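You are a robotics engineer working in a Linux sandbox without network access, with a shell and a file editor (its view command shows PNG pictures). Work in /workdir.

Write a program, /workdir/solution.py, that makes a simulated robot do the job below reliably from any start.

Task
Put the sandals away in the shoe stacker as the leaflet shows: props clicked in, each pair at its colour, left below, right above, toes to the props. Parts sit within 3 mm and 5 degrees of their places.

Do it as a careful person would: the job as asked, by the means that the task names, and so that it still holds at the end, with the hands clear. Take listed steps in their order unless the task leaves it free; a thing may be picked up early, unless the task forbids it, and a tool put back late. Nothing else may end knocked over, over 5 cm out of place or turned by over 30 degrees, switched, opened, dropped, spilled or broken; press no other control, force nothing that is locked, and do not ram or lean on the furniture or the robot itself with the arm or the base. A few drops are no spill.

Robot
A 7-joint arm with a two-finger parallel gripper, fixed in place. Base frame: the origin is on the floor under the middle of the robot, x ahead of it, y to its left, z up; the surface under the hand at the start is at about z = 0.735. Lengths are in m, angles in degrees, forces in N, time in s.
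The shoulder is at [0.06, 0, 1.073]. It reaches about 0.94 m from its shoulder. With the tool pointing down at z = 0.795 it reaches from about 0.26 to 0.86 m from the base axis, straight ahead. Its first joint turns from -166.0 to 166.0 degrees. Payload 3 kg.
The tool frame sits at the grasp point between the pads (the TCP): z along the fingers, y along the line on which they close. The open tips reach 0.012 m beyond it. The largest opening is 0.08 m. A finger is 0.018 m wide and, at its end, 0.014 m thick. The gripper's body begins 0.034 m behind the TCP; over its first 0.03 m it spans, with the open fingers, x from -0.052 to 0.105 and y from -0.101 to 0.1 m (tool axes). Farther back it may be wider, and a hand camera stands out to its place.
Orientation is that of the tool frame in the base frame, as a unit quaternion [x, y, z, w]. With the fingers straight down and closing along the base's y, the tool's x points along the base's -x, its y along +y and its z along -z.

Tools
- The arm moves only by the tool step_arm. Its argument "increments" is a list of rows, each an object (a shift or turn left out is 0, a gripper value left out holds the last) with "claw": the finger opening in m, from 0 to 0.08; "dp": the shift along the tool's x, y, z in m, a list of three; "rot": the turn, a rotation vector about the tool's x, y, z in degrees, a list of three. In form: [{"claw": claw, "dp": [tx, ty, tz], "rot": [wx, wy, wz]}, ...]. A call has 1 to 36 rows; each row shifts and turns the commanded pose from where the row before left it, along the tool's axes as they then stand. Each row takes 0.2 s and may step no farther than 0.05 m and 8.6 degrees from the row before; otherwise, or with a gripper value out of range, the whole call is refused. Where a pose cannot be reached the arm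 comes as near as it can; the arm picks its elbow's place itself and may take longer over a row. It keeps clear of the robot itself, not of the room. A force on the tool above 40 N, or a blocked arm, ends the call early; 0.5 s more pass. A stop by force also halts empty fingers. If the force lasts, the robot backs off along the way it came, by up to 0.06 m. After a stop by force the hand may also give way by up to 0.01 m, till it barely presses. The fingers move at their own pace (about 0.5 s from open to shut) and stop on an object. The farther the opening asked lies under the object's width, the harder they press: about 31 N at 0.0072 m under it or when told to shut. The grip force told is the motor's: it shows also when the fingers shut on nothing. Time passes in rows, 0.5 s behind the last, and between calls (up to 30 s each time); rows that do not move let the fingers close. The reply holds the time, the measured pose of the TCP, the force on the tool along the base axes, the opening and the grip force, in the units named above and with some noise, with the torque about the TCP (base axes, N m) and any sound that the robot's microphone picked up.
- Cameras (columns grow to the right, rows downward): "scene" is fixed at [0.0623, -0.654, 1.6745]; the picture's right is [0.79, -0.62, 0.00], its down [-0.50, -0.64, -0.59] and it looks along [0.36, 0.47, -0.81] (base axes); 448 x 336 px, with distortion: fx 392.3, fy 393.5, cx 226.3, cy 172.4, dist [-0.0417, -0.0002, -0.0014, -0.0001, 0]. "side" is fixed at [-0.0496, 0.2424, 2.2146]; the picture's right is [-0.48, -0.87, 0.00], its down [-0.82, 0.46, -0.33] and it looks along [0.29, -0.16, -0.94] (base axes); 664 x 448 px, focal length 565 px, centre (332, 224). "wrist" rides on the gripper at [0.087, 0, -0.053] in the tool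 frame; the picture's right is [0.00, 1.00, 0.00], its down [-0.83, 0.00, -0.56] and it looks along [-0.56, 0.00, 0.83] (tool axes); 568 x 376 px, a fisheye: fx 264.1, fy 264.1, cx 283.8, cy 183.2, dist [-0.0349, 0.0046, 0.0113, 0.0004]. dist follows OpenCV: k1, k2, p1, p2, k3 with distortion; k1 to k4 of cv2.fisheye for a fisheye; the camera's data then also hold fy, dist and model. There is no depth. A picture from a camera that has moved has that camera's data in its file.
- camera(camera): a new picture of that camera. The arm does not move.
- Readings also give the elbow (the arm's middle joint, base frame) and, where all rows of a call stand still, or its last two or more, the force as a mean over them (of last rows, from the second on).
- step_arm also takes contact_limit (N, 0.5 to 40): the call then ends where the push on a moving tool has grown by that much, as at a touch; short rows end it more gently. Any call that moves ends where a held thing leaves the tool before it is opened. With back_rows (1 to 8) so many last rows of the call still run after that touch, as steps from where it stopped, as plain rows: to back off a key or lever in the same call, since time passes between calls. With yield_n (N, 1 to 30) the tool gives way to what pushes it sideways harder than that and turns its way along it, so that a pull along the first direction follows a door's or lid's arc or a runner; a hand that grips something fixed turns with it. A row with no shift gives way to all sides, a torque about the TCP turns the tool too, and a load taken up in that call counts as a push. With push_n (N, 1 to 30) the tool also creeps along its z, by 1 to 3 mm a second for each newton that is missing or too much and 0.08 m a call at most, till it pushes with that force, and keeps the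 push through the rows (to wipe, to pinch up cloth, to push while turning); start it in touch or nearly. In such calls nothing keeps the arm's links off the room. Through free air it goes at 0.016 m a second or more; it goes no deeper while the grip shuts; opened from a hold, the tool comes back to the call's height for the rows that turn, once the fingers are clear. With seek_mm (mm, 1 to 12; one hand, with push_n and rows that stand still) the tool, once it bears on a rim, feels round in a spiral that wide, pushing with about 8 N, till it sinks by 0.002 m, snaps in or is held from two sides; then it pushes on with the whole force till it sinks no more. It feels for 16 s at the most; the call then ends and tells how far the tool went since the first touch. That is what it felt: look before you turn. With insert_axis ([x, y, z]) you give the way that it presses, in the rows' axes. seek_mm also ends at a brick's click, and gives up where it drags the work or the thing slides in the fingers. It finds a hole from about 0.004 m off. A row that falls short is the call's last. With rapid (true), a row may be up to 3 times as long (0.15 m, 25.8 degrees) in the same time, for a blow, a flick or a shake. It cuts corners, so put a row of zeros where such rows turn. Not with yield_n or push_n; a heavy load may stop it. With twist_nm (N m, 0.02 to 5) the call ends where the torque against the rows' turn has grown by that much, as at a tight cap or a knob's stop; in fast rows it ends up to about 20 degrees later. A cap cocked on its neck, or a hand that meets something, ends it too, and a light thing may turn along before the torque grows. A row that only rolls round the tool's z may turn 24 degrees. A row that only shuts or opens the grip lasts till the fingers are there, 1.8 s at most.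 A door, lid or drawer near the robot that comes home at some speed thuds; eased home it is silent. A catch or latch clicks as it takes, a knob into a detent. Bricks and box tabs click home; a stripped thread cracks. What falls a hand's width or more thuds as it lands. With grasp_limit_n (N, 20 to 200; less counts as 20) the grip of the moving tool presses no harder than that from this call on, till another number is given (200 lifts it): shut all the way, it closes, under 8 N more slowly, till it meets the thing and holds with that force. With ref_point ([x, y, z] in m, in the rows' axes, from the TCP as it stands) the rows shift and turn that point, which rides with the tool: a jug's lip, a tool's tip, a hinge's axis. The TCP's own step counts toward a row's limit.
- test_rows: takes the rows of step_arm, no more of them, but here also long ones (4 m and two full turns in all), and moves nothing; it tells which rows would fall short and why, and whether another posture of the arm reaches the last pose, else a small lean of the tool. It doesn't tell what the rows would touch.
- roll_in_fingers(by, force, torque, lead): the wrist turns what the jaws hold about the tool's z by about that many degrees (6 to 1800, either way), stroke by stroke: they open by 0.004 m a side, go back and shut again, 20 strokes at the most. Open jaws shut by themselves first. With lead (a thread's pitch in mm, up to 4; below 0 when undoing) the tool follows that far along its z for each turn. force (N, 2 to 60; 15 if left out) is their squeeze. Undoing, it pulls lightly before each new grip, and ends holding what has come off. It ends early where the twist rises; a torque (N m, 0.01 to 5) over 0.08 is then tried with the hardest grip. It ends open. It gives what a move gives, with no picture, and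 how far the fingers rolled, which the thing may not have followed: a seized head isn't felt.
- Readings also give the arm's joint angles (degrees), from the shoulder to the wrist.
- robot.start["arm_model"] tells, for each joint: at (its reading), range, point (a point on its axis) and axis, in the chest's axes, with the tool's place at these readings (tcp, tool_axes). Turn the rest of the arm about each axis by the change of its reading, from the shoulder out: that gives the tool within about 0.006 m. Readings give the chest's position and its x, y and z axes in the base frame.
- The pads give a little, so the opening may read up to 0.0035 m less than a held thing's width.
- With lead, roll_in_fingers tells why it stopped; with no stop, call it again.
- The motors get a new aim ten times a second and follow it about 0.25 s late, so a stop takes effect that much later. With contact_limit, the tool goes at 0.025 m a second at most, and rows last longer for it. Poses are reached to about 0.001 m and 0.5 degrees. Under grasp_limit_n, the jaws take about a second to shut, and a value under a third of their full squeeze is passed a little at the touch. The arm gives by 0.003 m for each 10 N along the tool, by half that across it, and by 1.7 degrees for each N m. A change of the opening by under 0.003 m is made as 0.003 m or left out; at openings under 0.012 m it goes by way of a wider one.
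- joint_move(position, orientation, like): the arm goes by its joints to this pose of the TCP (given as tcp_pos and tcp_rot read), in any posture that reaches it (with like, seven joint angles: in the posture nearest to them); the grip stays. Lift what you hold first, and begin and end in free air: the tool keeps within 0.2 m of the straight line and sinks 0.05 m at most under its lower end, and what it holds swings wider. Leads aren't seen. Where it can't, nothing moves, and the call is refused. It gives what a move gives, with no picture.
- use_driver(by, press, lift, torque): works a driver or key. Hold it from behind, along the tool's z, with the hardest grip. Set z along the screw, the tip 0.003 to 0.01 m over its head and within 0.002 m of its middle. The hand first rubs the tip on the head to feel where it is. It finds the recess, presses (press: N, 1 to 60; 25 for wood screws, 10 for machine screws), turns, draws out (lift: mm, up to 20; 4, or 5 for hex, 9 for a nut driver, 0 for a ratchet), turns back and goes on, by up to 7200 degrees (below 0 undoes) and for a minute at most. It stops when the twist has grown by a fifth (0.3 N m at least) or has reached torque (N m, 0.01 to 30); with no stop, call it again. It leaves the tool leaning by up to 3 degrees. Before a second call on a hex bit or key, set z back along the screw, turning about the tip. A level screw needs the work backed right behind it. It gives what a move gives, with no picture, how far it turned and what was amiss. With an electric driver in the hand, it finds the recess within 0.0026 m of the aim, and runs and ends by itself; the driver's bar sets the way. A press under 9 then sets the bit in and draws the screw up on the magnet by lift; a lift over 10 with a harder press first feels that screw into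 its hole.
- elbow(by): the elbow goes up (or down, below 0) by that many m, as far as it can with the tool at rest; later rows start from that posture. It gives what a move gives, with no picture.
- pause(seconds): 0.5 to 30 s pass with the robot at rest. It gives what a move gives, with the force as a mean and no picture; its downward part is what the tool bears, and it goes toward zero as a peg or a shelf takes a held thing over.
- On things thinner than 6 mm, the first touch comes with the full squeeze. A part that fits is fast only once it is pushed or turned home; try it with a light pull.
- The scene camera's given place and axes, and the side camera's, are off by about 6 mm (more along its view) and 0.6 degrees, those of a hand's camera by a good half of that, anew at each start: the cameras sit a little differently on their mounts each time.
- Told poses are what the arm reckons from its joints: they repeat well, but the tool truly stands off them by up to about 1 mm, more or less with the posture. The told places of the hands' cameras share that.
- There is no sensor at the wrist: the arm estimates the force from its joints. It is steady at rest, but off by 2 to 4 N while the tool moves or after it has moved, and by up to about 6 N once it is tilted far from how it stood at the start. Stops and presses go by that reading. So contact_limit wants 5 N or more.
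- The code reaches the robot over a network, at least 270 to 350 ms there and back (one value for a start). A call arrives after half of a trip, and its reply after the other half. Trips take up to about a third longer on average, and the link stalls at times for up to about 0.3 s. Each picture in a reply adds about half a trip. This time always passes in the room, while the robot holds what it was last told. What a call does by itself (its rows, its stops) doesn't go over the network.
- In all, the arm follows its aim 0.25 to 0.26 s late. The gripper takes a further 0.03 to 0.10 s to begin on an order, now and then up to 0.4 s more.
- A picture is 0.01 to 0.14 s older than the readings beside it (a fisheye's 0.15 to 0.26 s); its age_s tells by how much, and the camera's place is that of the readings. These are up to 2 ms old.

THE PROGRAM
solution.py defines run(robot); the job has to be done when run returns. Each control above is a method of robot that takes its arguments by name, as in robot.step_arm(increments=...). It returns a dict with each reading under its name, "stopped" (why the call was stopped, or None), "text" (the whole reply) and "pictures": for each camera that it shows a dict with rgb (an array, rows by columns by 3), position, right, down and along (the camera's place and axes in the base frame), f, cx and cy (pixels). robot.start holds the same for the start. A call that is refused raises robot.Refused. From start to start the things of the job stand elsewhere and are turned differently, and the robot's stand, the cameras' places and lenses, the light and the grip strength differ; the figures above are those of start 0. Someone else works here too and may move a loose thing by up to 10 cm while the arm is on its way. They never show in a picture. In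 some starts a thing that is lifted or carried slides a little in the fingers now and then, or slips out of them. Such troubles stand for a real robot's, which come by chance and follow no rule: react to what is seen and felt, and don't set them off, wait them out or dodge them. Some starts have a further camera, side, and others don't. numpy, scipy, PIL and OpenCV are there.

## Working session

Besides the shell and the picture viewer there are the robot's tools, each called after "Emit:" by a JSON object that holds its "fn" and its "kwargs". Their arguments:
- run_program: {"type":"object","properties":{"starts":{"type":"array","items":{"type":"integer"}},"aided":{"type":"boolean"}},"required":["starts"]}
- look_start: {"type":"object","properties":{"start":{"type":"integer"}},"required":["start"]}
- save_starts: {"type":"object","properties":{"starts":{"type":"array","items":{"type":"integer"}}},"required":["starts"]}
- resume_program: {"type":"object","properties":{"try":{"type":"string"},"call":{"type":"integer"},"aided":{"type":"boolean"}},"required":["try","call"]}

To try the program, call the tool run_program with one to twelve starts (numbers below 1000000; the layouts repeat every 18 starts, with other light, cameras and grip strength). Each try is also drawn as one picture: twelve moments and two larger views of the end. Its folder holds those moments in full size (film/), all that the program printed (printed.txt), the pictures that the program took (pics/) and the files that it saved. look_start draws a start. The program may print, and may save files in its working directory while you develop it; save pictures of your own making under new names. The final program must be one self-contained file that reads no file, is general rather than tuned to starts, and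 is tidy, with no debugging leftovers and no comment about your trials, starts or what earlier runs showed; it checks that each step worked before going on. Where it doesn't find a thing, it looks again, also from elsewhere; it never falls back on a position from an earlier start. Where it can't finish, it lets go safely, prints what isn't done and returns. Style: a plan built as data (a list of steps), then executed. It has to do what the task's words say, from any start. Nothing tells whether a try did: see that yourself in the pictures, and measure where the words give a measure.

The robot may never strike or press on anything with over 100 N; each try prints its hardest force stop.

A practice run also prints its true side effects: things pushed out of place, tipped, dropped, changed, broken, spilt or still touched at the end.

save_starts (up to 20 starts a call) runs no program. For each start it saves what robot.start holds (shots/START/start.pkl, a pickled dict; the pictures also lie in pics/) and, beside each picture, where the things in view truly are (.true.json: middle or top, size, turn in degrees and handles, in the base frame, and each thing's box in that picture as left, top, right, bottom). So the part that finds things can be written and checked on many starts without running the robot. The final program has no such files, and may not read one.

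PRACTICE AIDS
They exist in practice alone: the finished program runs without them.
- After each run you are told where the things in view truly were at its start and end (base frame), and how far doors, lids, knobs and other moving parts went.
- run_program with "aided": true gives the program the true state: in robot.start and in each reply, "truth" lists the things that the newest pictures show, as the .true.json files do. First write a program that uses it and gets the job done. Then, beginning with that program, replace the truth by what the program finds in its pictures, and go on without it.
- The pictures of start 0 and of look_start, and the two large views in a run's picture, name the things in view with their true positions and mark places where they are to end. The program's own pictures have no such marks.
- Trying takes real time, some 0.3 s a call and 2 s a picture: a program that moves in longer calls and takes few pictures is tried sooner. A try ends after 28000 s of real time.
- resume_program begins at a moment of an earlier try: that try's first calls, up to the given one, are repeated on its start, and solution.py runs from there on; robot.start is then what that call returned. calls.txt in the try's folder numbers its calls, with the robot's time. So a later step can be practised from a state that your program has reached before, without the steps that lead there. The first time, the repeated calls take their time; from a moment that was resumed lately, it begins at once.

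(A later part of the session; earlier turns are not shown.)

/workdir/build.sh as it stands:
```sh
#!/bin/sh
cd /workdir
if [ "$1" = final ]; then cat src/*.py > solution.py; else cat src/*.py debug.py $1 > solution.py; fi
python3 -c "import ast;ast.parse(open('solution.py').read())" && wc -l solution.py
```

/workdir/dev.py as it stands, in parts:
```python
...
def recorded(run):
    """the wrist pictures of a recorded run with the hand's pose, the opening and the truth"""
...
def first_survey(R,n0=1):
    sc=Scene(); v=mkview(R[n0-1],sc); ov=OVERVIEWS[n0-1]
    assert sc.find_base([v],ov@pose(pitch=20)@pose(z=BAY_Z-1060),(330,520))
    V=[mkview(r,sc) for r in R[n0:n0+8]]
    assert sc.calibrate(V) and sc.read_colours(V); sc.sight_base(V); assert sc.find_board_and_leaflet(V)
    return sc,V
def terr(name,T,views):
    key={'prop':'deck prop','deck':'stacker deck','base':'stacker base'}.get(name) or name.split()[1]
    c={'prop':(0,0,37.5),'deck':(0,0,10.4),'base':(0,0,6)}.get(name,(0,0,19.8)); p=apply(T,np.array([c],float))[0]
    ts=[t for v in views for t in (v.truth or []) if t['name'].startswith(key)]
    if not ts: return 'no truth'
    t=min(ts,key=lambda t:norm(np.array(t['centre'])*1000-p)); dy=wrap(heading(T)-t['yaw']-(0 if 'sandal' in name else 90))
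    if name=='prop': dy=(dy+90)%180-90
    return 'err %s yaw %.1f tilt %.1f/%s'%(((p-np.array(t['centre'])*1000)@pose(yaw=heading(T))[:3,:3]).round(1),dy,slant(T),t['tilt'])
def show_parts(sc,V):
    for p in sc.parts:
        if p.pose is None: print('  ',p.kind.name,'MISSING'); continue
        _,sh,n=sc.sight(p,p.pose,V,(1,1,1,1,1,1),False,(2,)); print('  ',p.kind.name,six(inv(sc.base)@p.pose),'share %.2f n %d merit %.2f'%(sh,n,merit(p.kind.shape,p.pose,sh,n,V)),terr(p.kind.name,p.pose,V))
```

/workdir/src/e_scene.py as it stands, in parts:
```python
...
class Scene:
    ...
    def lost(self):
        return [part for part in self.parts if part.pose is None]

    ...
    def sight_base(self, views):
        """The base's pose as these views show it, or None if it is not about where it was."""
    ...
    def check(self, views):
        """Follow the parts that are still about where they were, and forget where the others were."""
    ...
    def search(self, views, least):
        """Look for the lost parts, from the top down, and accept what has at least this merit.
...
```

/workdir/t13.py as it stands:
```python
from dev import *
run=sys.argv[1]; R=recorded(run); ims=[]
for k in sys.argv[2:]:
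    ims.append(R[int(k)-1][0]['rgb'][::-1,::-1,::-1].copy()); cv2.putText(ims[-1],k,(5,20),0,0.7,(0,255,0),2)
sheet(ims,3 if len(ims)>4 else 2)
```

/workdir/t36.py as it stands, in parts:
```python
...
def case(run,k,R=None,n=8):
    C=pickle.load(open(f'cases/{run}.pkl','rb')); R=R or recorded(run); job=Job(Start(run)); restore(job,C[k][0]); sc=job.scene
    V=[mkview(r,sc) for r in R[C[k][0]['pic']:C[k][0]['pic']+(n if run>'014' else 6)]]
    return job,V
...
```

```bash
cd /workdir; grep -l "leaf" t*.py e*.py f*.py | head; ls -la v | head -40; python3 t13.py 019_start110 35 36 37 38 39 40; grep -n "sight deck" runs/019_start110/log.txt | head -8
```

```text
t11.py
t25.py
t34.py
t36.py
t5.py
f4.py
total 19120
drwxr-xr-x  2 agent agent    4096 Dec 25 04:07 .
drwxr-xr-x 11 agent agent    4096 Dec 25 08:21 ..
-rw-r--r--  1 agent agent 1574884 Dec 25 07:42 a.png
-rw-r--r--  1 agent agent     610 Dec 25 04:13 a.txt
-rw-r--r--  1 agent agent   15004 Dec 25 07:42 b.png
-rw-r--r--  1 agent agent 1938146 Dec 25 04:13 c.png
-rw-r--r--  1 agent agent 1585979 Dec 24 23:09 iso.png
-rw-r--r--  1 agent agent 1973730 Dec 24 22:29 leaf.png
-rw-r--r--  1 agent agent 3968251 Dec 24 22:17 m_side.png
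-rw-r--r--  1 agent agent 3968074 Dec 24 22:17 m_wrist.png
-rw-r--r--  1 agent agent 1049788 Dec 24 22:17 s0_scene.png
-rw-r--r--  1 agent agent 2027123 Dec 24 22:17 s0_side.png
-rw-r--r--  1 agent agent 1447623 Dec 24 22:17 s0_wrist.png
24:[ 31 p10  69.9]    sight deck share 0.74 n 100 merit 0.68 moved [ 0.3  0.1  0.4 -0.  -0.5  0.1] 
25:[ 31 p10  69.9]    sight deck share 0.81 n 284 merit 0.83 moved [-0.  -0.5 -0.1  0.3  0.  -0.1] 
43:[ 54 p15 112.8]    sight deck share 0.88 n 112 merit 0.79 moved [-0.3  0.1  0.1 -0.   0.  -0. ] 
44:[ 54 p15 112.8]    sight deck share 0.85 n 309 merit 0.89 moved [-0.   0.2 -0.4 -0.2  0.2  0.2] 
61:[ 74 p19 153.6]    sight deck share 0.85 n 309 merit 0.88 moved [ 0.3 -0.3  0.1 -0.1 -0.2  0.1] 
77:[ 95 p23 194.3]    sight deck share 0.00 n 0 merit 0.10 moved [-0.  0.  0.  0. -0.  0.] 
109:[135 p31 277.8]    sight deck share 0.58 n 27 merit 0.35 moved [ 0.   0.5 -0.  -0.1 -0.  -0.1] 
126:[153 p35 340.4]    sight deck share 0.81 n 324 merit 0.83 moved [ 0.4 -0.1 -0.3  1.3 -0.2  0.2] 
```

View /workdir/v/a.png

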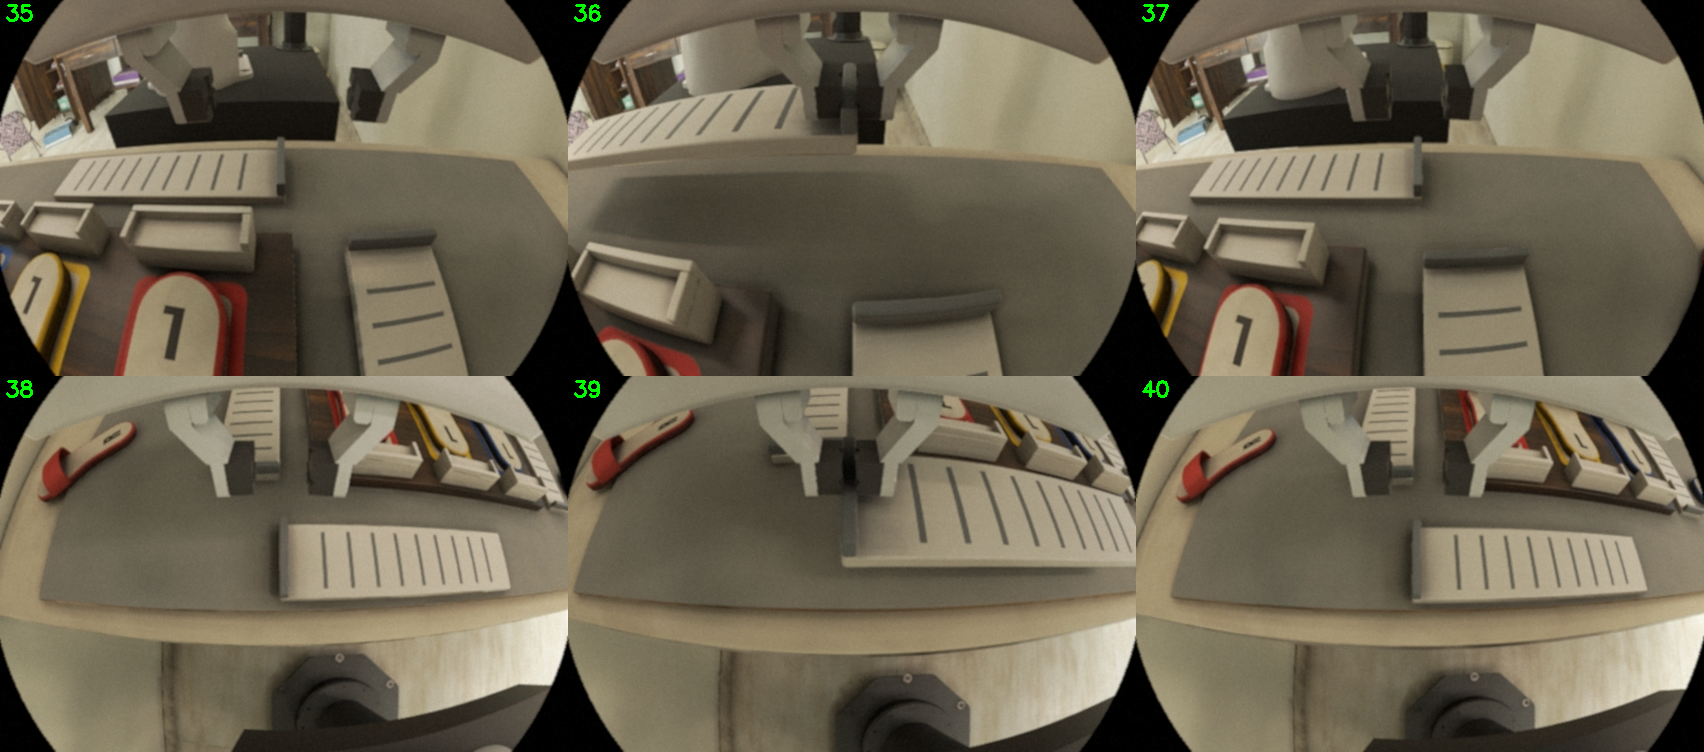

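View /workdir/v/leaf.png

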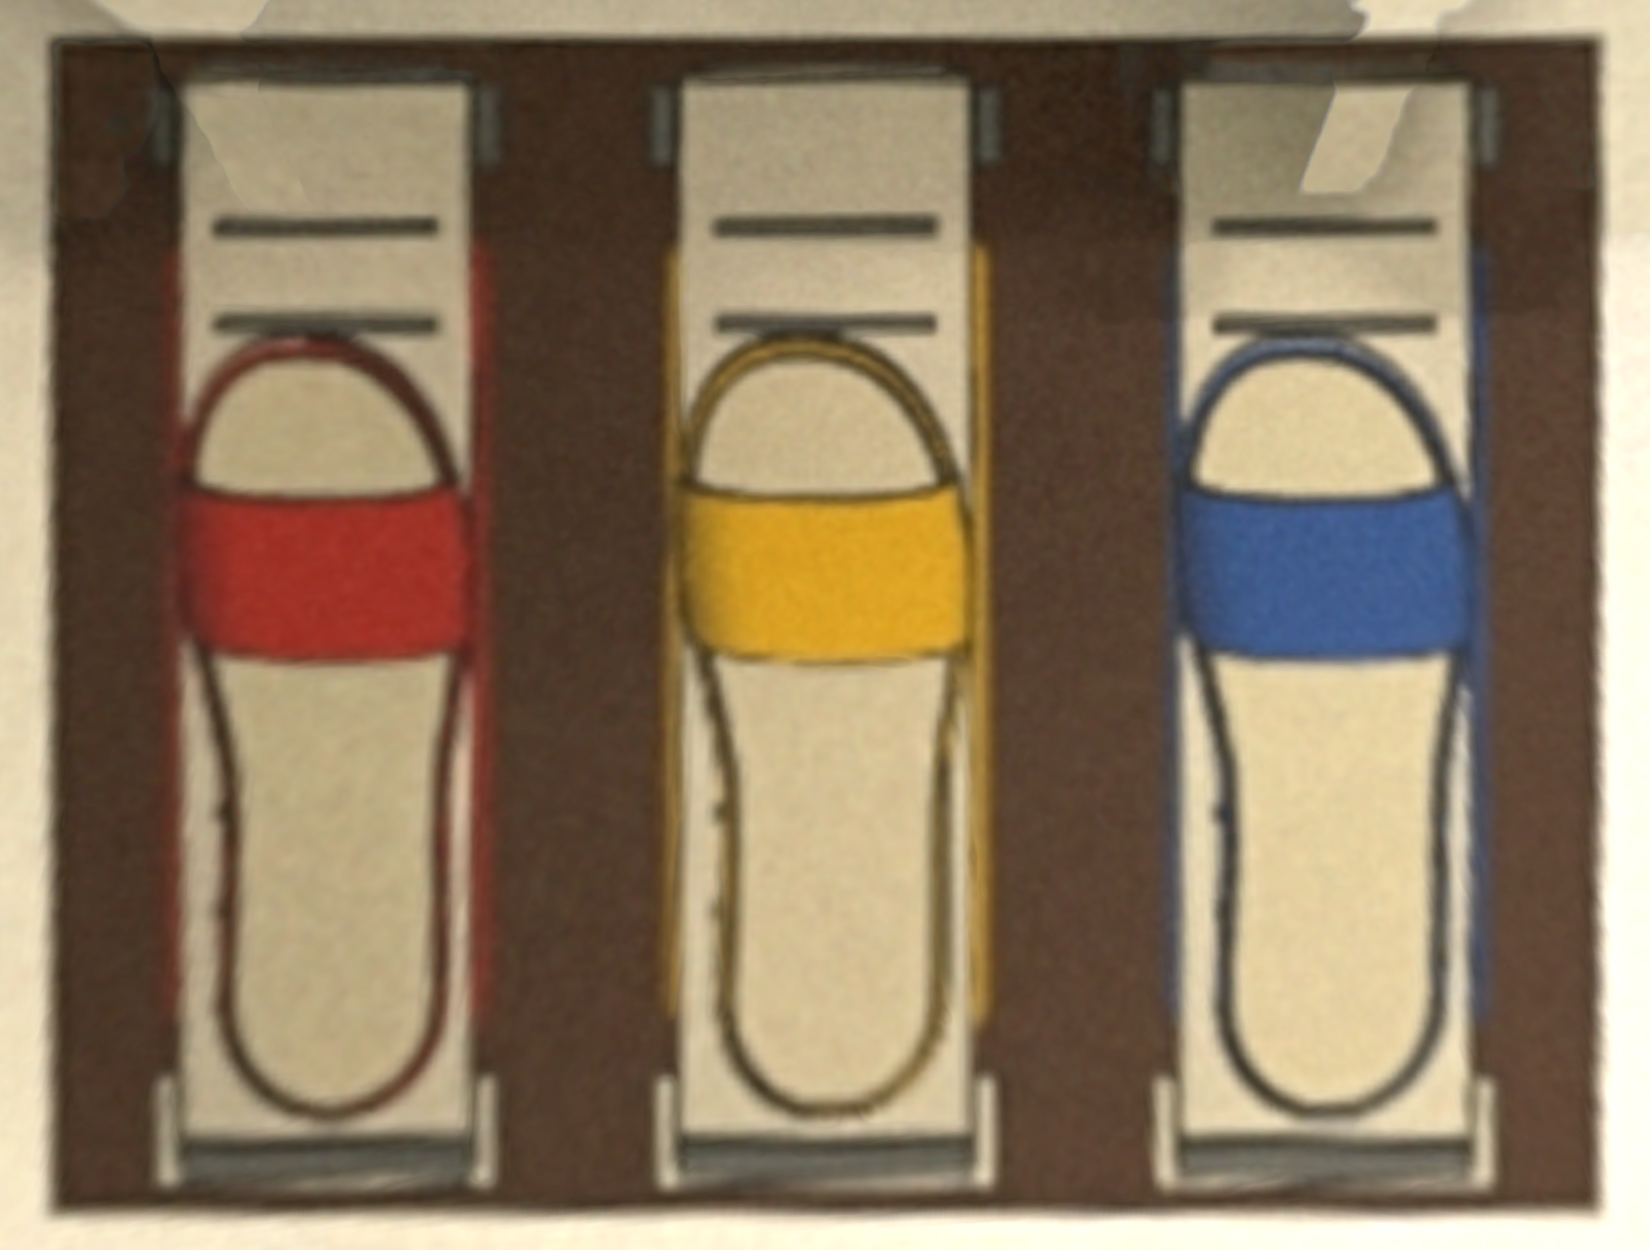

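```bash
cd /workdir; cat f4.py | head -60; ls -la f*.py e*.py | head -30
```

```text
from boxfit import *
# leaflet plane guess, then the dark base rectangle fitted in 3-D
vs=[B[9],B[10],B[11],A[3],A[4]]
def frame(x):
    R=Rot.from_euler('zy',[0,0]).as_matrix()
    R=Rot.from_euler('ZYX',[x[3]*10,-x[4]*10,x[5]*10]).as_matrix()
    return R,x[:3]
# triangulate the corners
def tri(obs):
    Aa=np.zeros((3,3));b=np.zeros(3)
    for v,uv in obs:
        c,d=v.ray(uv); M=np.eye(3)-np.outer(d,d); Aa+=M;b+=M@c
    return np.linalg.solve(Aa,b)
def px(x,y): return np.array([567-(x/2+60-0.25),375-(y/2+60-0.25)])
c1=tri([(B[10],px(168,425)),(A[3],px(1153-896,1138-632))]); c2=tri([(B[10],px(626,447)),(A[3],px(1494-896,1150-632))]); c3=tri([(B[10],px(129,72)),(A[3],px(1148-896,885-632))])
print(c1*1000,c2*1000,c3*1000,np.linalg.norm(c2-c1),np.linalg.norm(c3-c1))
a=(c3-c1)/np.linalg.norm(c3-c1); b=(c1-c2); b-=a*(a@b); b/=np.linalg.norm(b); R0=np.c_[a,b,np.cross(a,b)]; o0=(c2+c3)/2
def fn(x):
    return rect(-x[6],x[6],-x[7],x[7],0),[],R0@Rot.from_rotvec(x[3:6]*10).as_matrix(),o0+x[:3]
x=fit(vs,fn,[0,0,0,0,0,0,np.linalg.norm(c3-c1)*500,np.linalg.norm(c2-c1)*500],'x y z a b c hu hv',rngs=(5,3,2,2),show=(0,1),out='v/c.png')
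_,_,R,o=fn(x); print('lean',np.degrees(np.arccos(R[2,0])),o,x[6]/x[7],117.5/155)
k=x[7]/0.155
ra=(-0.165,0.165);rb=(-0.125,0.125);res=0.0002; ims=[]
for v in vs[:3]:
    d=np.zeros(6); P,T,_=segs(fn(x)[0]); P=P@R.T+o;T=T@R.T
    q,n,ok=search(v,P,T,2); r=least_squares(lambda d:np.r_[((v.proj(P,V.cal+d)-q)*n).sum(1)[ok],d*[500,500,500,100,100,100]],d,loss='cauchy',f_scale=0.3,x_scale=1e-3); v.d=r.x
    ims.append(v.plane(o,-R[:,1]*k,R[:,0]*k,ra,rb,res).astype(float))
im=np.clip(np.median(ims,0)*1.5,0,255).astype(np.uint8); cv2.imwrite('v/leaf.png',im)
cv2.imwrite('v/a.png',grid(im,ra,rb,res))
-rw-r--r-- 1 agent agent  3868 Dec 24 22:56 e2.py
-rw-r--r-- 1 agent agent 20787 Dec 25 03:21 e3.py
-rw-r--r-- 1 agent agent  1858 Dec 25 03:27 e4.py
-rw-r--r-- 1 agent agent   976 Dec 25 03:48 e5.py
-rw-r--r-- 1 agent agent  4500 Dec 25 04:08 e6.py
-rw-r--r-- 1 agent agent  3092 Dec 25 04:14 e7.py
-rw-r--r-- 1 agent agent  1750 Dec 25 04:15 e8.py
-rw-r--r-- 1 agent agent   274 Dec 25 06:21 e_tmp.py
-rw-r--r-- 1 agent agent   205 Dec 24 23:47 ed.py
-rw-r--r-- 1 agent agent  1242 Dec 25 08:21 ev.py
-rw-r--r-- 1 agent agent  2010 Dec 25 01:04 exp1.py
-rw-r--r-- 1 agent agent  1353 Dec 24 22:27 f1.py
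-rw-r--r-- 1 agent agent  1633 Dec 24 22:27 f2.py
-rw-r--r-- 1 agent agent   575 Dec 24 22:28 f3.py
-rw-r--r-- 1 agent agent  1742 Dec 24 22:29 f4.py
-rw-r--r-- 1 agent agent  1989 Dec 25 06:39 flip.py
```

```bash
cd /workdir; cat stress.py; cp -r src src_019; ./build.sh stress.py
```

```text
# ======== development only: drops on purpose, to exercise the recovery
_P, _MAXDROPS = 0.4, 6
MOST_MISHAPS = 10
_follow = Arm.follow
def _drop_follow(self, path):
    if 'rng' not in _STATE:
        _STATE['rng'] = np.random.default_rng(int(self.robot.start['pictures']['wrist']['rgb'].sum())); _STATE['drops'] = 0
    rng, job = _STATE['rng'], _STATE['job']
    if self.holding and len(path) >= 12 and _STATE['drops'] < _MAXDROPS and rng.random() < _P * (0.5 if job.held.kind.name == 'prop' else 1):
        k = int(rng.integers(3, len(path))); rows = self.rows(path)[:k + 2]; rows[k]['claw'] = 0.08; _STATE['drops'] += 1
        log('DROP', job.held.kind.name, 'row', k, 'of', len(path), _six(inv(job.scene.base) @ path[k] @ job.load))
        self.holding = False; self.send(rows); self.holding = True
        raise Trouble('it slipped out of the fingers')
    return _follow(self, path)
Arm.follow = _drop_follow
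def _tilts(h, *a):
    seen = {}
    for v in _STATE.pop('truths', []):
        for t in v: seen[t['name'], tuple(np.round(t['centre'], 2))] = t
    for t in seen.values():
        if t['tilt'] > 3 and not 11 < t['tilt'] < 15: log('TILTED', t['name'], t['tilt'], apply(inv(h.scene.base), np.array([t['centre']]) * 1000)[0], t['yaw'], t['foot_top_z'])
_hook(Handler, 'look', lambda h, v: _STATE.setdefault('truths', []).append(_STATE['truth'] or []))
_hook(Handler, 'survey', _tilts, lambda h: _STATE.pop('truths', None))
1674 solution.py
```

Emit:
{"fn": "run_program", "kwargs": {"starts": [126,127,129,130,132,134,135,137,138,140,142,143], "aided": true}}

```text
start 126: the program ran to its end; ended at 1021 s after 518 calls; force stops 0; side effects: none; picture: runs/020_start126/film.png
truly, at the start (base frame, m): red beach sandal middle [0.586, -0.439, 0.763], turned -51.0 degrees; stacker deck middle [0.497, 0.208, 0.753], turned -90.0 degrees; red beach sandal middle [0.489, 0.331, 0.763], turned -87.0 degrees; yellow beach sandal middle [0.334, 0.402, 0.763], turned -98.0 degrees; stacker deck middle [0.317, 0.032, 0.753], turned -180.0 degrees; yellow beach sandal middle [0.32, -0.418, 0.763], turned 118.0 degrees; blue beach sandal middle [0.628, 0.304, 0.763], turned -178.0 degrees; stacker deck middle [0.497, -0.224, 0.753], turned -90.0 degrees; blue beach sandal middle [0.447, -0.366, 0.763], turned 91.0 degrees; deck prop middle [0.317, 0.204, 0.78], turned 0.0 degrees; deck prop middle [0.317, -0.143, 0.78], turned 0.0 degrees; deck prop middle [0.317, -0.218, 0.78], turned 0.0 degrees; stacker base middle [0.497, -0.008, 0.763], turned -90.0 degrees; grey work board middle [0.447, -0.008, 0.739], turned -90.0 degrees; stacker leaflet middle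 [0.789, 0.009, 0.868], turned -92.0 degrees
truly, at the end (base frame, m): red beach sandal middle [0.495, 0.092, 0.777], turned -1.0 degrees; stacker deck middle [0.497, 0.092, 0.811], turned -90.0 degrees; red beach sandal middle [0.475, 0.091, 0.825], turned 0.0 degrees; yellow beach sandal middle [0.498, -0.008, 0.777], turned 0.0 degrees; stacker deck middle [0.497, -0.008, 0.811], turned -90.0 degrees; yellow beach sandal middle [0.475, -0.008, 0.825], turned 0.0 degrees; blue beach sandal middle [0.497, -0.108, 0.777], turned -1.0 degrees; stacker deck middle [0.497, -0.107, 0.811], turned -90.0 degrees; blue beach sandal middle [0.476, -0.108, 0.825], turned 0.0 degrees; deck prop middle [0.597, 0.092, 0.795], turned -90.0 degrees; deck prop middle [0.597, -0.008, 0.795], turned 90.0 degrees; deck prop middle [0.597, -0.108, 0.795], turned 89.0 degrees; stacker base middle [0.497, -0.008, 0.763], turned -90.0 degrees; grey work board middle [0.447, -0.008, 0.739], turned -90.0 degrees
Looking again: it slipped out of the fingers
Looking again: it slipped out of the fingers
Looking again: it slipped out of the fingers
Looking again: it slipped out of the fingers
calls 518 pics 119 time 1020.2

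start 127: the program ran to its end; ended at 937 s after 408 calls; force stops 0; side effects: none; picture: runs/020_start127/film.png
truly, at the start (base frame, m): red beach sandal middle [0.715, 0.174, 0.763], turned -51.0 degrees; stacker deck middle [0.204, 0.569, 0.753], turned -45.0 degrees; red beach sandal middle [0.025, 0.684, 0.763], turned 120.0 degrees; yellow beach sandal middle [-0.013, 0.553, 0.763], turned -47.0 degrees; stacker deck middle [0.202, 0.317, 0.753], turned -135.0 degrees; yellow beach sandal middle [0.493, 0.046, 0.763], turned 133.0 degrees; blue beach sandal middle [0.22, 0.709, 0.763], turned -126.0 degrees; stacker deck middle [0.51, 0.264, 0.753], turned -45.0 degrees; blue beach sandal middle [0.575, 0.128, 0.763], turned 136.0 degrees; deck prop middle [0.08, 0.439, 0.78], turned 45.0 degrees; deck prop middle [0.325, 0.194, 0.78], turned 45.0 degrees; deck prop middle [0.378, 0.141, 0.78], turned 45.0 degrees
truly, at the end (base frame, m): red beach sandal middle [0.286, 0.487, 0.777], turned 45.0 degrees; stacker deck middle [0.287, 0.486, 0.811], turned -45.0 degrees; red beach sandal middle [0.196, 0.54, 0.763], turned 69.0 degrees; yellow beach sandal middle [0.357, 0.416, 0.777], turned 45.0 degrees; stacker deck middle [0.357, 0.417, 0.811], turned -45.0 degrees; yellow beach sandal middle [0.34, 0.4, 0.825], turned 46.0 degrees; blue beach sandal middle [0.428, 0.345, 0.777], turned 45.0 degrees; stacker deck middle [0.428, 0.345, 0.811], turned -45.0 degrees; blue beach sandal middle [0.575, 0.128, 0.763], turned 136.0 degrees; deck prop middle [0.357, 0.558, 0.795], turned -45.0 degrees; deck prop middle [0.428, 0.487, 0.795], turned 135.0 degrees; deck prop middle [0.499, 0.417, 0.795], turned -46.0 degrees
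Looking again: it slipped out of the fingers
Looking again: it slipped out of the fingers
Looking again: no right red sandal is to be seen
Looking again: no right red sandal is to be seen
Not done: the right red sandal in the red bay
Not done: the right blue sandal in the blue bay
calls 408 pics 101 time 936.5

start 129: the simulator could not run this start; take another

start 130: the simulator could not run this start; take another

start 132: the simulator could not run this start; take another

start 134: the simulator could not run this start; take another

start 135: the simulator could not run this start; take another

start 137: the simulator could not run this start; take another

start 138: the program ran to its end; ended at 1247 s after 595 calls; force stops 0; side effects: none; picture: runs/020_start138/film.png
truly, at the start (base frame, m): red beach sandal middle [0.723, 0.338, 0.763], turned -167.0 degrees; stacker deck middle [0.24, 0.675, 0.753], turned -45.0 degrees; red beach sandal middle [0.104, 0.741, 0.763], turned -42.0 degrees; yellow beach sandal middle [0.022, 0.659, 0.763], turned -47.0 degrees; stacker deck middle [0.237, 0.424, 0.753], turned -135.0 degrees; yellow beach sandal middle [0.529, 0.153, 0.763], turned 133.0 degrees; blue beach sandal middle [0.185, 0.821, 0.763], turned -43.0 degrees; stacker deck middle [0.545, 0.37, 0.753], turned -45.0 degrees; blue beach sandal middle [0.61, 0.234, 0.763], turned 136.0 degrees; deck prop middle [0.115, 0.545, 0.78], turned 45.0 degrees; deck prop middle [0.361, 0.3, 0.78], turned 45.0 degrees; deck prop middle [0.414, 0.247, 0.78], turned 45.0 degrees; grey work board middle [0.357, 0.487, 0.739], turned -45.0 degrees; stacker base middle [0.392, 0.523, 0.763], turned -45.0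 degrees
truly, at the end (base frame, m): red beach sandal middle [0.322, 0.593, 0.777], turned 45.0 degrees; stacker deck middle [0.322, 0.594, 0.811], turned -45.0 degrees; red beach sandal middle [0.306, 0.578, 0.825], turned 46.0 degrees; yellow beach sandal middle [0.392, 0.522, 0.777], turned 44.0 degrees; stacker deck middle [0.393, 0.523, 0.811], turned -45.0 degrees; yellow beach sandal middle [0.376, 0.506, 0.825], turned 45.0 degrees; blue beach sandal middle [0.464, 0.452, 0.777], turned 43.0 degrees; stacker deck middle [0.464, 0.452, 0.811], turned -45.0 degrees; blue beach sandal middle [0.449, 0.437, 0.825], turned 44.0 degrees; deck prop middle [0.393, 0.665, 0.795], turned -45.0 degrees; deck prop middle [0.464, 0.594, 0.795], turned -45.0 degrees; deck prop middle [0.534, 0.523, 0.795], turned 135.0 degrees; stacker base middle [0.393, 0.523, 0.763], turned -45.0 degrees; grey work board middle [0.357, 0.487, 0.739], turned -45.0 degrees
Looking again: it slipped out of the fingers
Looking again: it slipped out of the fingers
Looking again: it slipped out of the fingers
Looking again: it slipped out of the fingers
Looking again: it slipped out of the fingers
Looking again: it slipped out of the fingers
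calls 595 pics 139 time 1246.1

start 140: the simulator could not run this start; take another

start 142: the simulator could not run this start; take another

start 143: the simulator could not run this start; take another
```

```bash
cd /workdir; df -h /workdir /tmp; du -sh runs cases; free -m; ls runs | grep 020; ls runs/020_start129 2>/dev/null; ps aux --sort=-%mem | head -5 | cut -c1-150
```

```text
Filesystem      Size  Used Avail Use% Mounted on
/dev/vda        252G  6.8G   75G   9% /
/dev/vda        252G  6.8G   75G   9% /
5.2G	runs
86M	cases
               total        used        free      shared  buff/cache   available
Mem:            3984         336        3502          13         379        3647
Swap:              0           0           0
020_start126
020_start127
020_start129
020_start130
020_start132
020_start134
020_start135
020_start137
020_start138
020_start140
020_start142
020_start143
pics
printed.txt
solution.py
USER       PID %CPU %MEM    VSZ   RSS TTY      STAT START   TIME COMMAND
root         1  0.3  0.3  63116 12388 ?        S<Ll Dec24   2:02 /process_api --firecracker-init --addr 0.0.0.0:2024 --max-ws-buffer-size 32768 --bloc
agent    21633  0.0  0.1   7112  4232 ?        R    09:31   0:00 ps aux --sort=-%mem
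agent    21635  0.0  0.0   7696  3424 ?        S    09:31   0:00 cut -c1-150
```

```bash
cd /workdir; grep -n "DROP\|TROUBLE\|TILTED\|right red\|SURVEY\|search" runs/020_start127/log.txt | tail -30 | cut -c1-200
```

```text
1:[  0 p0   0.0] SURVEY
8:[ 30 p9  51.2] search 12 19.0s
18:[ 30 p9  51.2]       right red sandal (array([-44.5, 423.8, -15.6,  75.1,  -0.3,   0.6]), '', 'err [ 1.2 -0.1 -0.5] yaw 0.1 tilt 0.6/0')
78:[ 93 p22 189.4]    sight right red sandal share 0.90 n 80 merit 0.72 moved [ 0.2 -0.1  0.4 -0.4  0.1 -0.1] err [ 1.4 -0.1 -0.1] yaw 0.1 tilt 0.4/0
185:[229 p50 433.7] STEP right red sandal red
186:[229 p50 433.7]  approach right red sandal [-44.5 423.5 -15.6  75.1  -0.3   0.6] grip [-21.   -2.2  13.5  -0.    0.    0. ] lean 1 68 strain 4.5
187:[232 p51 441.4]    sight right red sandal share 0.88 n 104 merit 0.86 moved [-0.4  0.1  1.1 -0.3  0.2 -0.1] err [0.9 0.1 0.6] yaw -0.0 tilt 0.5/0
189:[238 p51 450.2] DROP right red sandal row 13 of 22 [-27.  253.  105.9  34.6   6.7   0.1]
191:[239 p51 455.0] TROUBLE <run_path>.Trouble: it slipped out of the fingers [172.1 537.7 875.4  73.4   7.6   0. ] w 80.0
192:[243 p51 461.4] SURVEY
198:[276 p62 581.9] search 12 7.5s
208:[276 p62 581.9]       right red sandal (array([-29.3, 268.2, -15.1,  38.7,  -0.2,   0.6]), '', 'err [0.4 1.1 0.1] yaw -0.2 tilt 0.6/0')
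211:[276 p62 581.9] STEP right red sandal red
212:[276 p62 581.9]  approach right red sandal [-29.3 268.2 -15.1  38.7  -0.2   0.6] grip [-21.   -2.2  13.5  -0.    0.    0. ] lean 1 68 strain 2.6
214:[281 p63 605.0]    sight right red sandal share 0.87 n 104 merit 0.86 moved [-0.1 -0.   0.5 -0.2  0.2 -0.1] err [0.4 1.2 0.6] yaw -0.3 tilt 0.5/0
216:[287 p63 613.7] DROP right red sandal row 10 of 17 [-22.2 185.  105.7  19.3   6.2   0.2]
218:[288 p63 617.4] TROUBLE <run_path>.Trouble: it slipped out of the fingers [215.  497.5 875.3  59.4   7.9   0.1] w 79.8
219:[292 p63 623.7] SURVEY
225:[325 p74 674.5] search 11 89.0s
231:[349 p82 746.9] search 11 143.1s
241:[349 p82 746.9]       right red sandal MISSING
244:[349 p82 746.9] STEP right red sandal red
245:[349 p82 746.9] TROUBLE <run_path>.Stuck: no right red sandal is to be seen [ 31.  658.1 998.5 115.  -21.8   0.1] w 55.9
246:[350 p82 778.4] SURVEY
252:[383 p93 831.8] search 11 106.6s
258:[407 p101 904.9] search 11 190.0s
268:[407 p101 904.9]       right red sandal MISSING
271:[407 p101 904.9] STEP right red sandal red
272:[407 p101 904.9] TROUBLE <run_path>.Stuck: no right red sandal is to be seen [ 32.1 659.4 997.6 114.7 -22.3   0.5] w 55.9
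```

```bash
cd /workdir; export OMP_NUM_THREADS=1; cat runs/020_start129/printed.txt; ls runs/020_start129/pics | wc -l; for s in 130 132 134 135 137 140 142 143; do echo $s $(ls runs/020_start$s/pics 2>/dev/null| wc -l) $(ls -la --time-style=full-iso runs/020_start$s/printed.txt | cut -d' ' -f7); done; ls -la --time-style=full-iso runs/020_start{126,127,138}/log.txt; python3 t13.py 020_start127 64 65 66 67 68 69; cp runs/020_start127/cases.pkl cases/020_start127.pkl
```

```text
Looking again: it slipped out of the fingers
56
130 108 08:33:21.968948898
132 78 08:33:42.140948898
134 102 08:34:10.828948898
135 120 08:33:42.296948898
137 126 08:33:39.344948898
140 86 08:33:19.300948898
142 64 08:28:05.220948898
143 118 08:32:40.904948898
-rw-r--r-- 1 agent agent 42542 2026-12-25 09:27:27.100809126 +0000 runs/020_start126/log.txt
-rw-r--r-- 1 agent agent 30536 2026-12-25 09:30:25.549654579 +0000 runs/020_start127/log.txt
-rw-r--r-- 1 agent agent 48435 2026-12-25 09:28:15.118886616 +0000 runs/020_start138/log.txt
```

View /workdir/v/a.png

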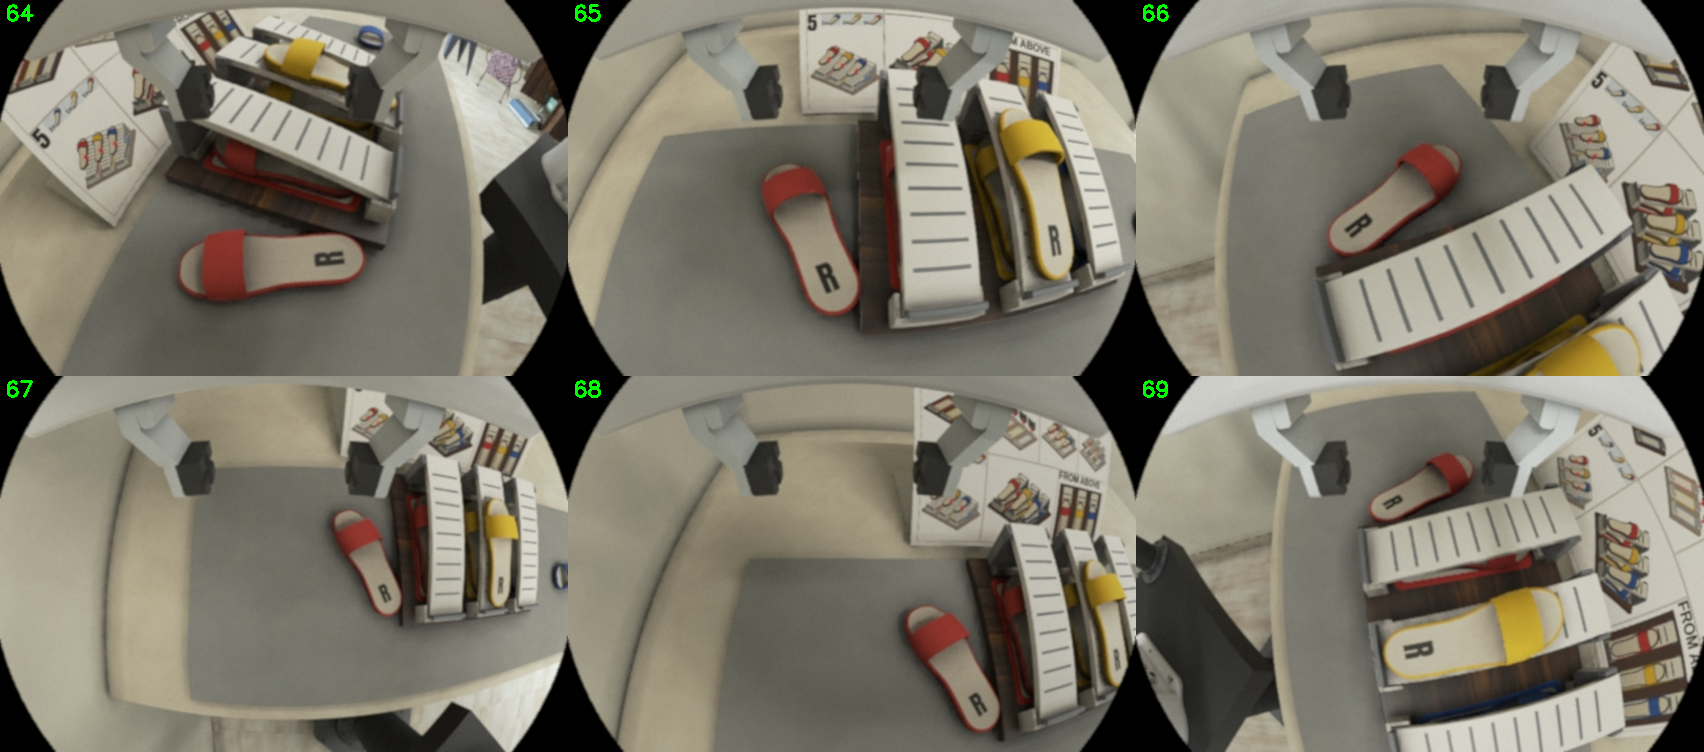

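```bash
cd /workdir; export OMP_NUM_THREADS=1; cat replay.py | head -40; cat > t50.py <<'E'
# memory and time of a first survey and of a stray search, from pictures alone
import sys,pickle,time,glob,tracemalloc
from t36 import *
run='020_start127'; R=recorded(run)
tracemalloc.start()
def mark(s): c,p=tracemalloc.get_traced_memory(); print(s,'now %.0f MB peak %.0f MB'%(c/1e6,p/1e6),'%.0fs'%time.process_time(),flush=True); tracemalloc.reset_peak()
sc,V=first_survey(R); mark('survey'); sc.search(V,0.7); mark('search'); show_parts(sc,V); del sc,V
job,V=case(run,2,R,n=19); sc=job.scene; mark('views')
sc.sight_base(V); sc.check(V); p=sc.lost()[0]; mark('check')
sc.search(V,0.55); mark('stray'); print(p.pose is not None and terr(p.kind.name,p.pose,V))
E
timeout 560 python3 t50.py; python3 -c "
import numpy,cv2,scipy.interpolate,scipy.optimize,scipy.spatial.transform,resource;print(resource.getrusage(0).ru_maxrss/1e3)"
```

```text
"""replay.py RUN [own]: run the current (or the run's own) program on a recorded tape until it diverges"""
import pickle,sys,glob,numpy as np,cv2
class Diverged(BaseException): pass
class Tape:
    replay=True
    class Refused(Exception): pass
    def __init__(s,run,stop=None):
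        s.tape=pickle.load(open(f'/workdir/runs/{run}/tape.pkl','rb')); s.i=0; s.start=s.unpack(s.tape[0][2]); s.stop=stop; s.pics=0
    def unpack(s,r):
        r=dict(r); r['pictures']={k:dict(p,rgb=cv2.imdecode(np.frombuffer(p['rgb'],np.uint8),1)) for k,p in r['pictures'].items()}; return r
    def __getattr__(s,name):
        def call(**kw):
            s.i+=1
            if s.stop is not None and s.pics>=s.stop and name!='test_rows': raise Diverged('stop')
            if s.i>=len(s.tape) or s.tape[s.i][0]!=name: raise Diverged(f'{s.i} {name} vs {s.tape[min(s.i,len(s.tape)-1)][0]}')
            r=s.tape[s.i][2]; s.pics+=name=='camera'
            if isinstance(r,str): raise s.Refused(r)
            return s.unpack(r)
        return call
def replay(run,own=False,stop=None,patch=None):
    src=open(f'/workdir/runs/{run}/solution.py').read() if own else ''.join(open(f).read() for f in sorted(glob.glob('/workdir/src/*.py'))+['/workdir/debug.py'])
    G={'__name__':'sol'}; exec(compile(src,'sol','exec'),G); G['VIEWS']=[]
    G['_hook'](G['Handler'],'look',lambda h,v:(G['VIEWS'].append(v),setattr(v,'hand',h.arm.hand),setattr(v,'truth',G['_STATE']['truth'])))
    if patch: patch(G)
    try: G['run'](Tape(run,stop))
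    except Diverged as e: G['_LOG'].append('DIVERGED '+str(e))
    return G
if __name__=='__main__':
    G=replay(sys.argv[1],len(sys.argv)>2); print('\n'.join(G['_LOG']))
survey now 117 MB peak 156 MB 7s
search now 117 MB peak 181 MB 34s
   prop [-178.8 -135.   -15.6  -90.1   -0.3    0.2] share 0.76 n 657 merit 0.78 err [-0.9 -0.1  0.3] yaw -0.2 tilt 0.3/0
   prop [-178.7 -210.4  -15.3   89.7   -0.1   -0.1] share 0.67 n 511 merit 0.73 err [0.7 0.  0.6] yaw -0.3 tilt 0.2/0
   prop [-178.6  211.8  -14.7  -90.2   -0.2    0.3] share 0.66 n 520 merit 0.71 err [-1.2  0.2  1.2] yaw -0.2 tilt 0.4/0
   deck [-179.2   40.2  -15.2  -90.    -0.1   -0.4] share 0.89 n 1489 merit 0.90 err [-2.2 -0.2  0.6] yaw -0.0 tilt 0.4/0
   deck [   0.9 -215.9  -15.     0.    -0.1   -0.4] share 0.80 n 1876 merit 0.84 err [-0.6  1.4  0.8] yaw -0.0 tilt 0.4/0
   deck [  0.7 215.8 -14.7  -0.   -0.    0.5] share 0.80 n 1833 merit 0.83 err [0.1 0.9 1.1] yaw -0.1 tilt 0.5/0
   left yellow sandal [-164.3  357.7  -15.   -91.9   -0.8   -0.8] share 0.83 n 349 merit 0.82 err [-0.6  0.2  0.2] yaw 0.0 tilt 1.2/0
   right yellow sandal [-164.  -358.1  -15.3   87.9   -0.8    0.6] share 0.85 n 339 merit 0.84 err [ 1.6 -0.7 -0.1] yaw -0.1 tilt 1.0/0
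   left red sandal [  83.2 -424.8  -15.9  -96.1   -0.3    0.9] share 0.81 n 489 merit 0.77 err [-0.9 -0.2 -0.7] yaw -0.1 tilt 1.0/0
   right red sandal [-44.5 423.8 -15.6  75.1  -0.3   0.6] share 0.92 n 420 merit 0.88 err [ 1.2 -0.1 -0.5] yaw 0.1 tilt 0.6/0
   left blue sandal [ 110.5  304.4  -15.4 -170.6    0.1   -0.9] share 0.87 n 581 merit 0.83 err [-0.  -1.6 -0.3] yaw 0.4 tilt 1.0/0
   right blue sandal [ -49.  -358.   -15.2   91.    -0.6   -0.6] share 0.95 n 493 merit 0.91 err [ 1.6  0.6 -0.1] yaw -0.0 tilt 0.9/0
views now 278 MB peak 291 MB 46s
check now 278 MB peak 320 MB 68s
93.628
```

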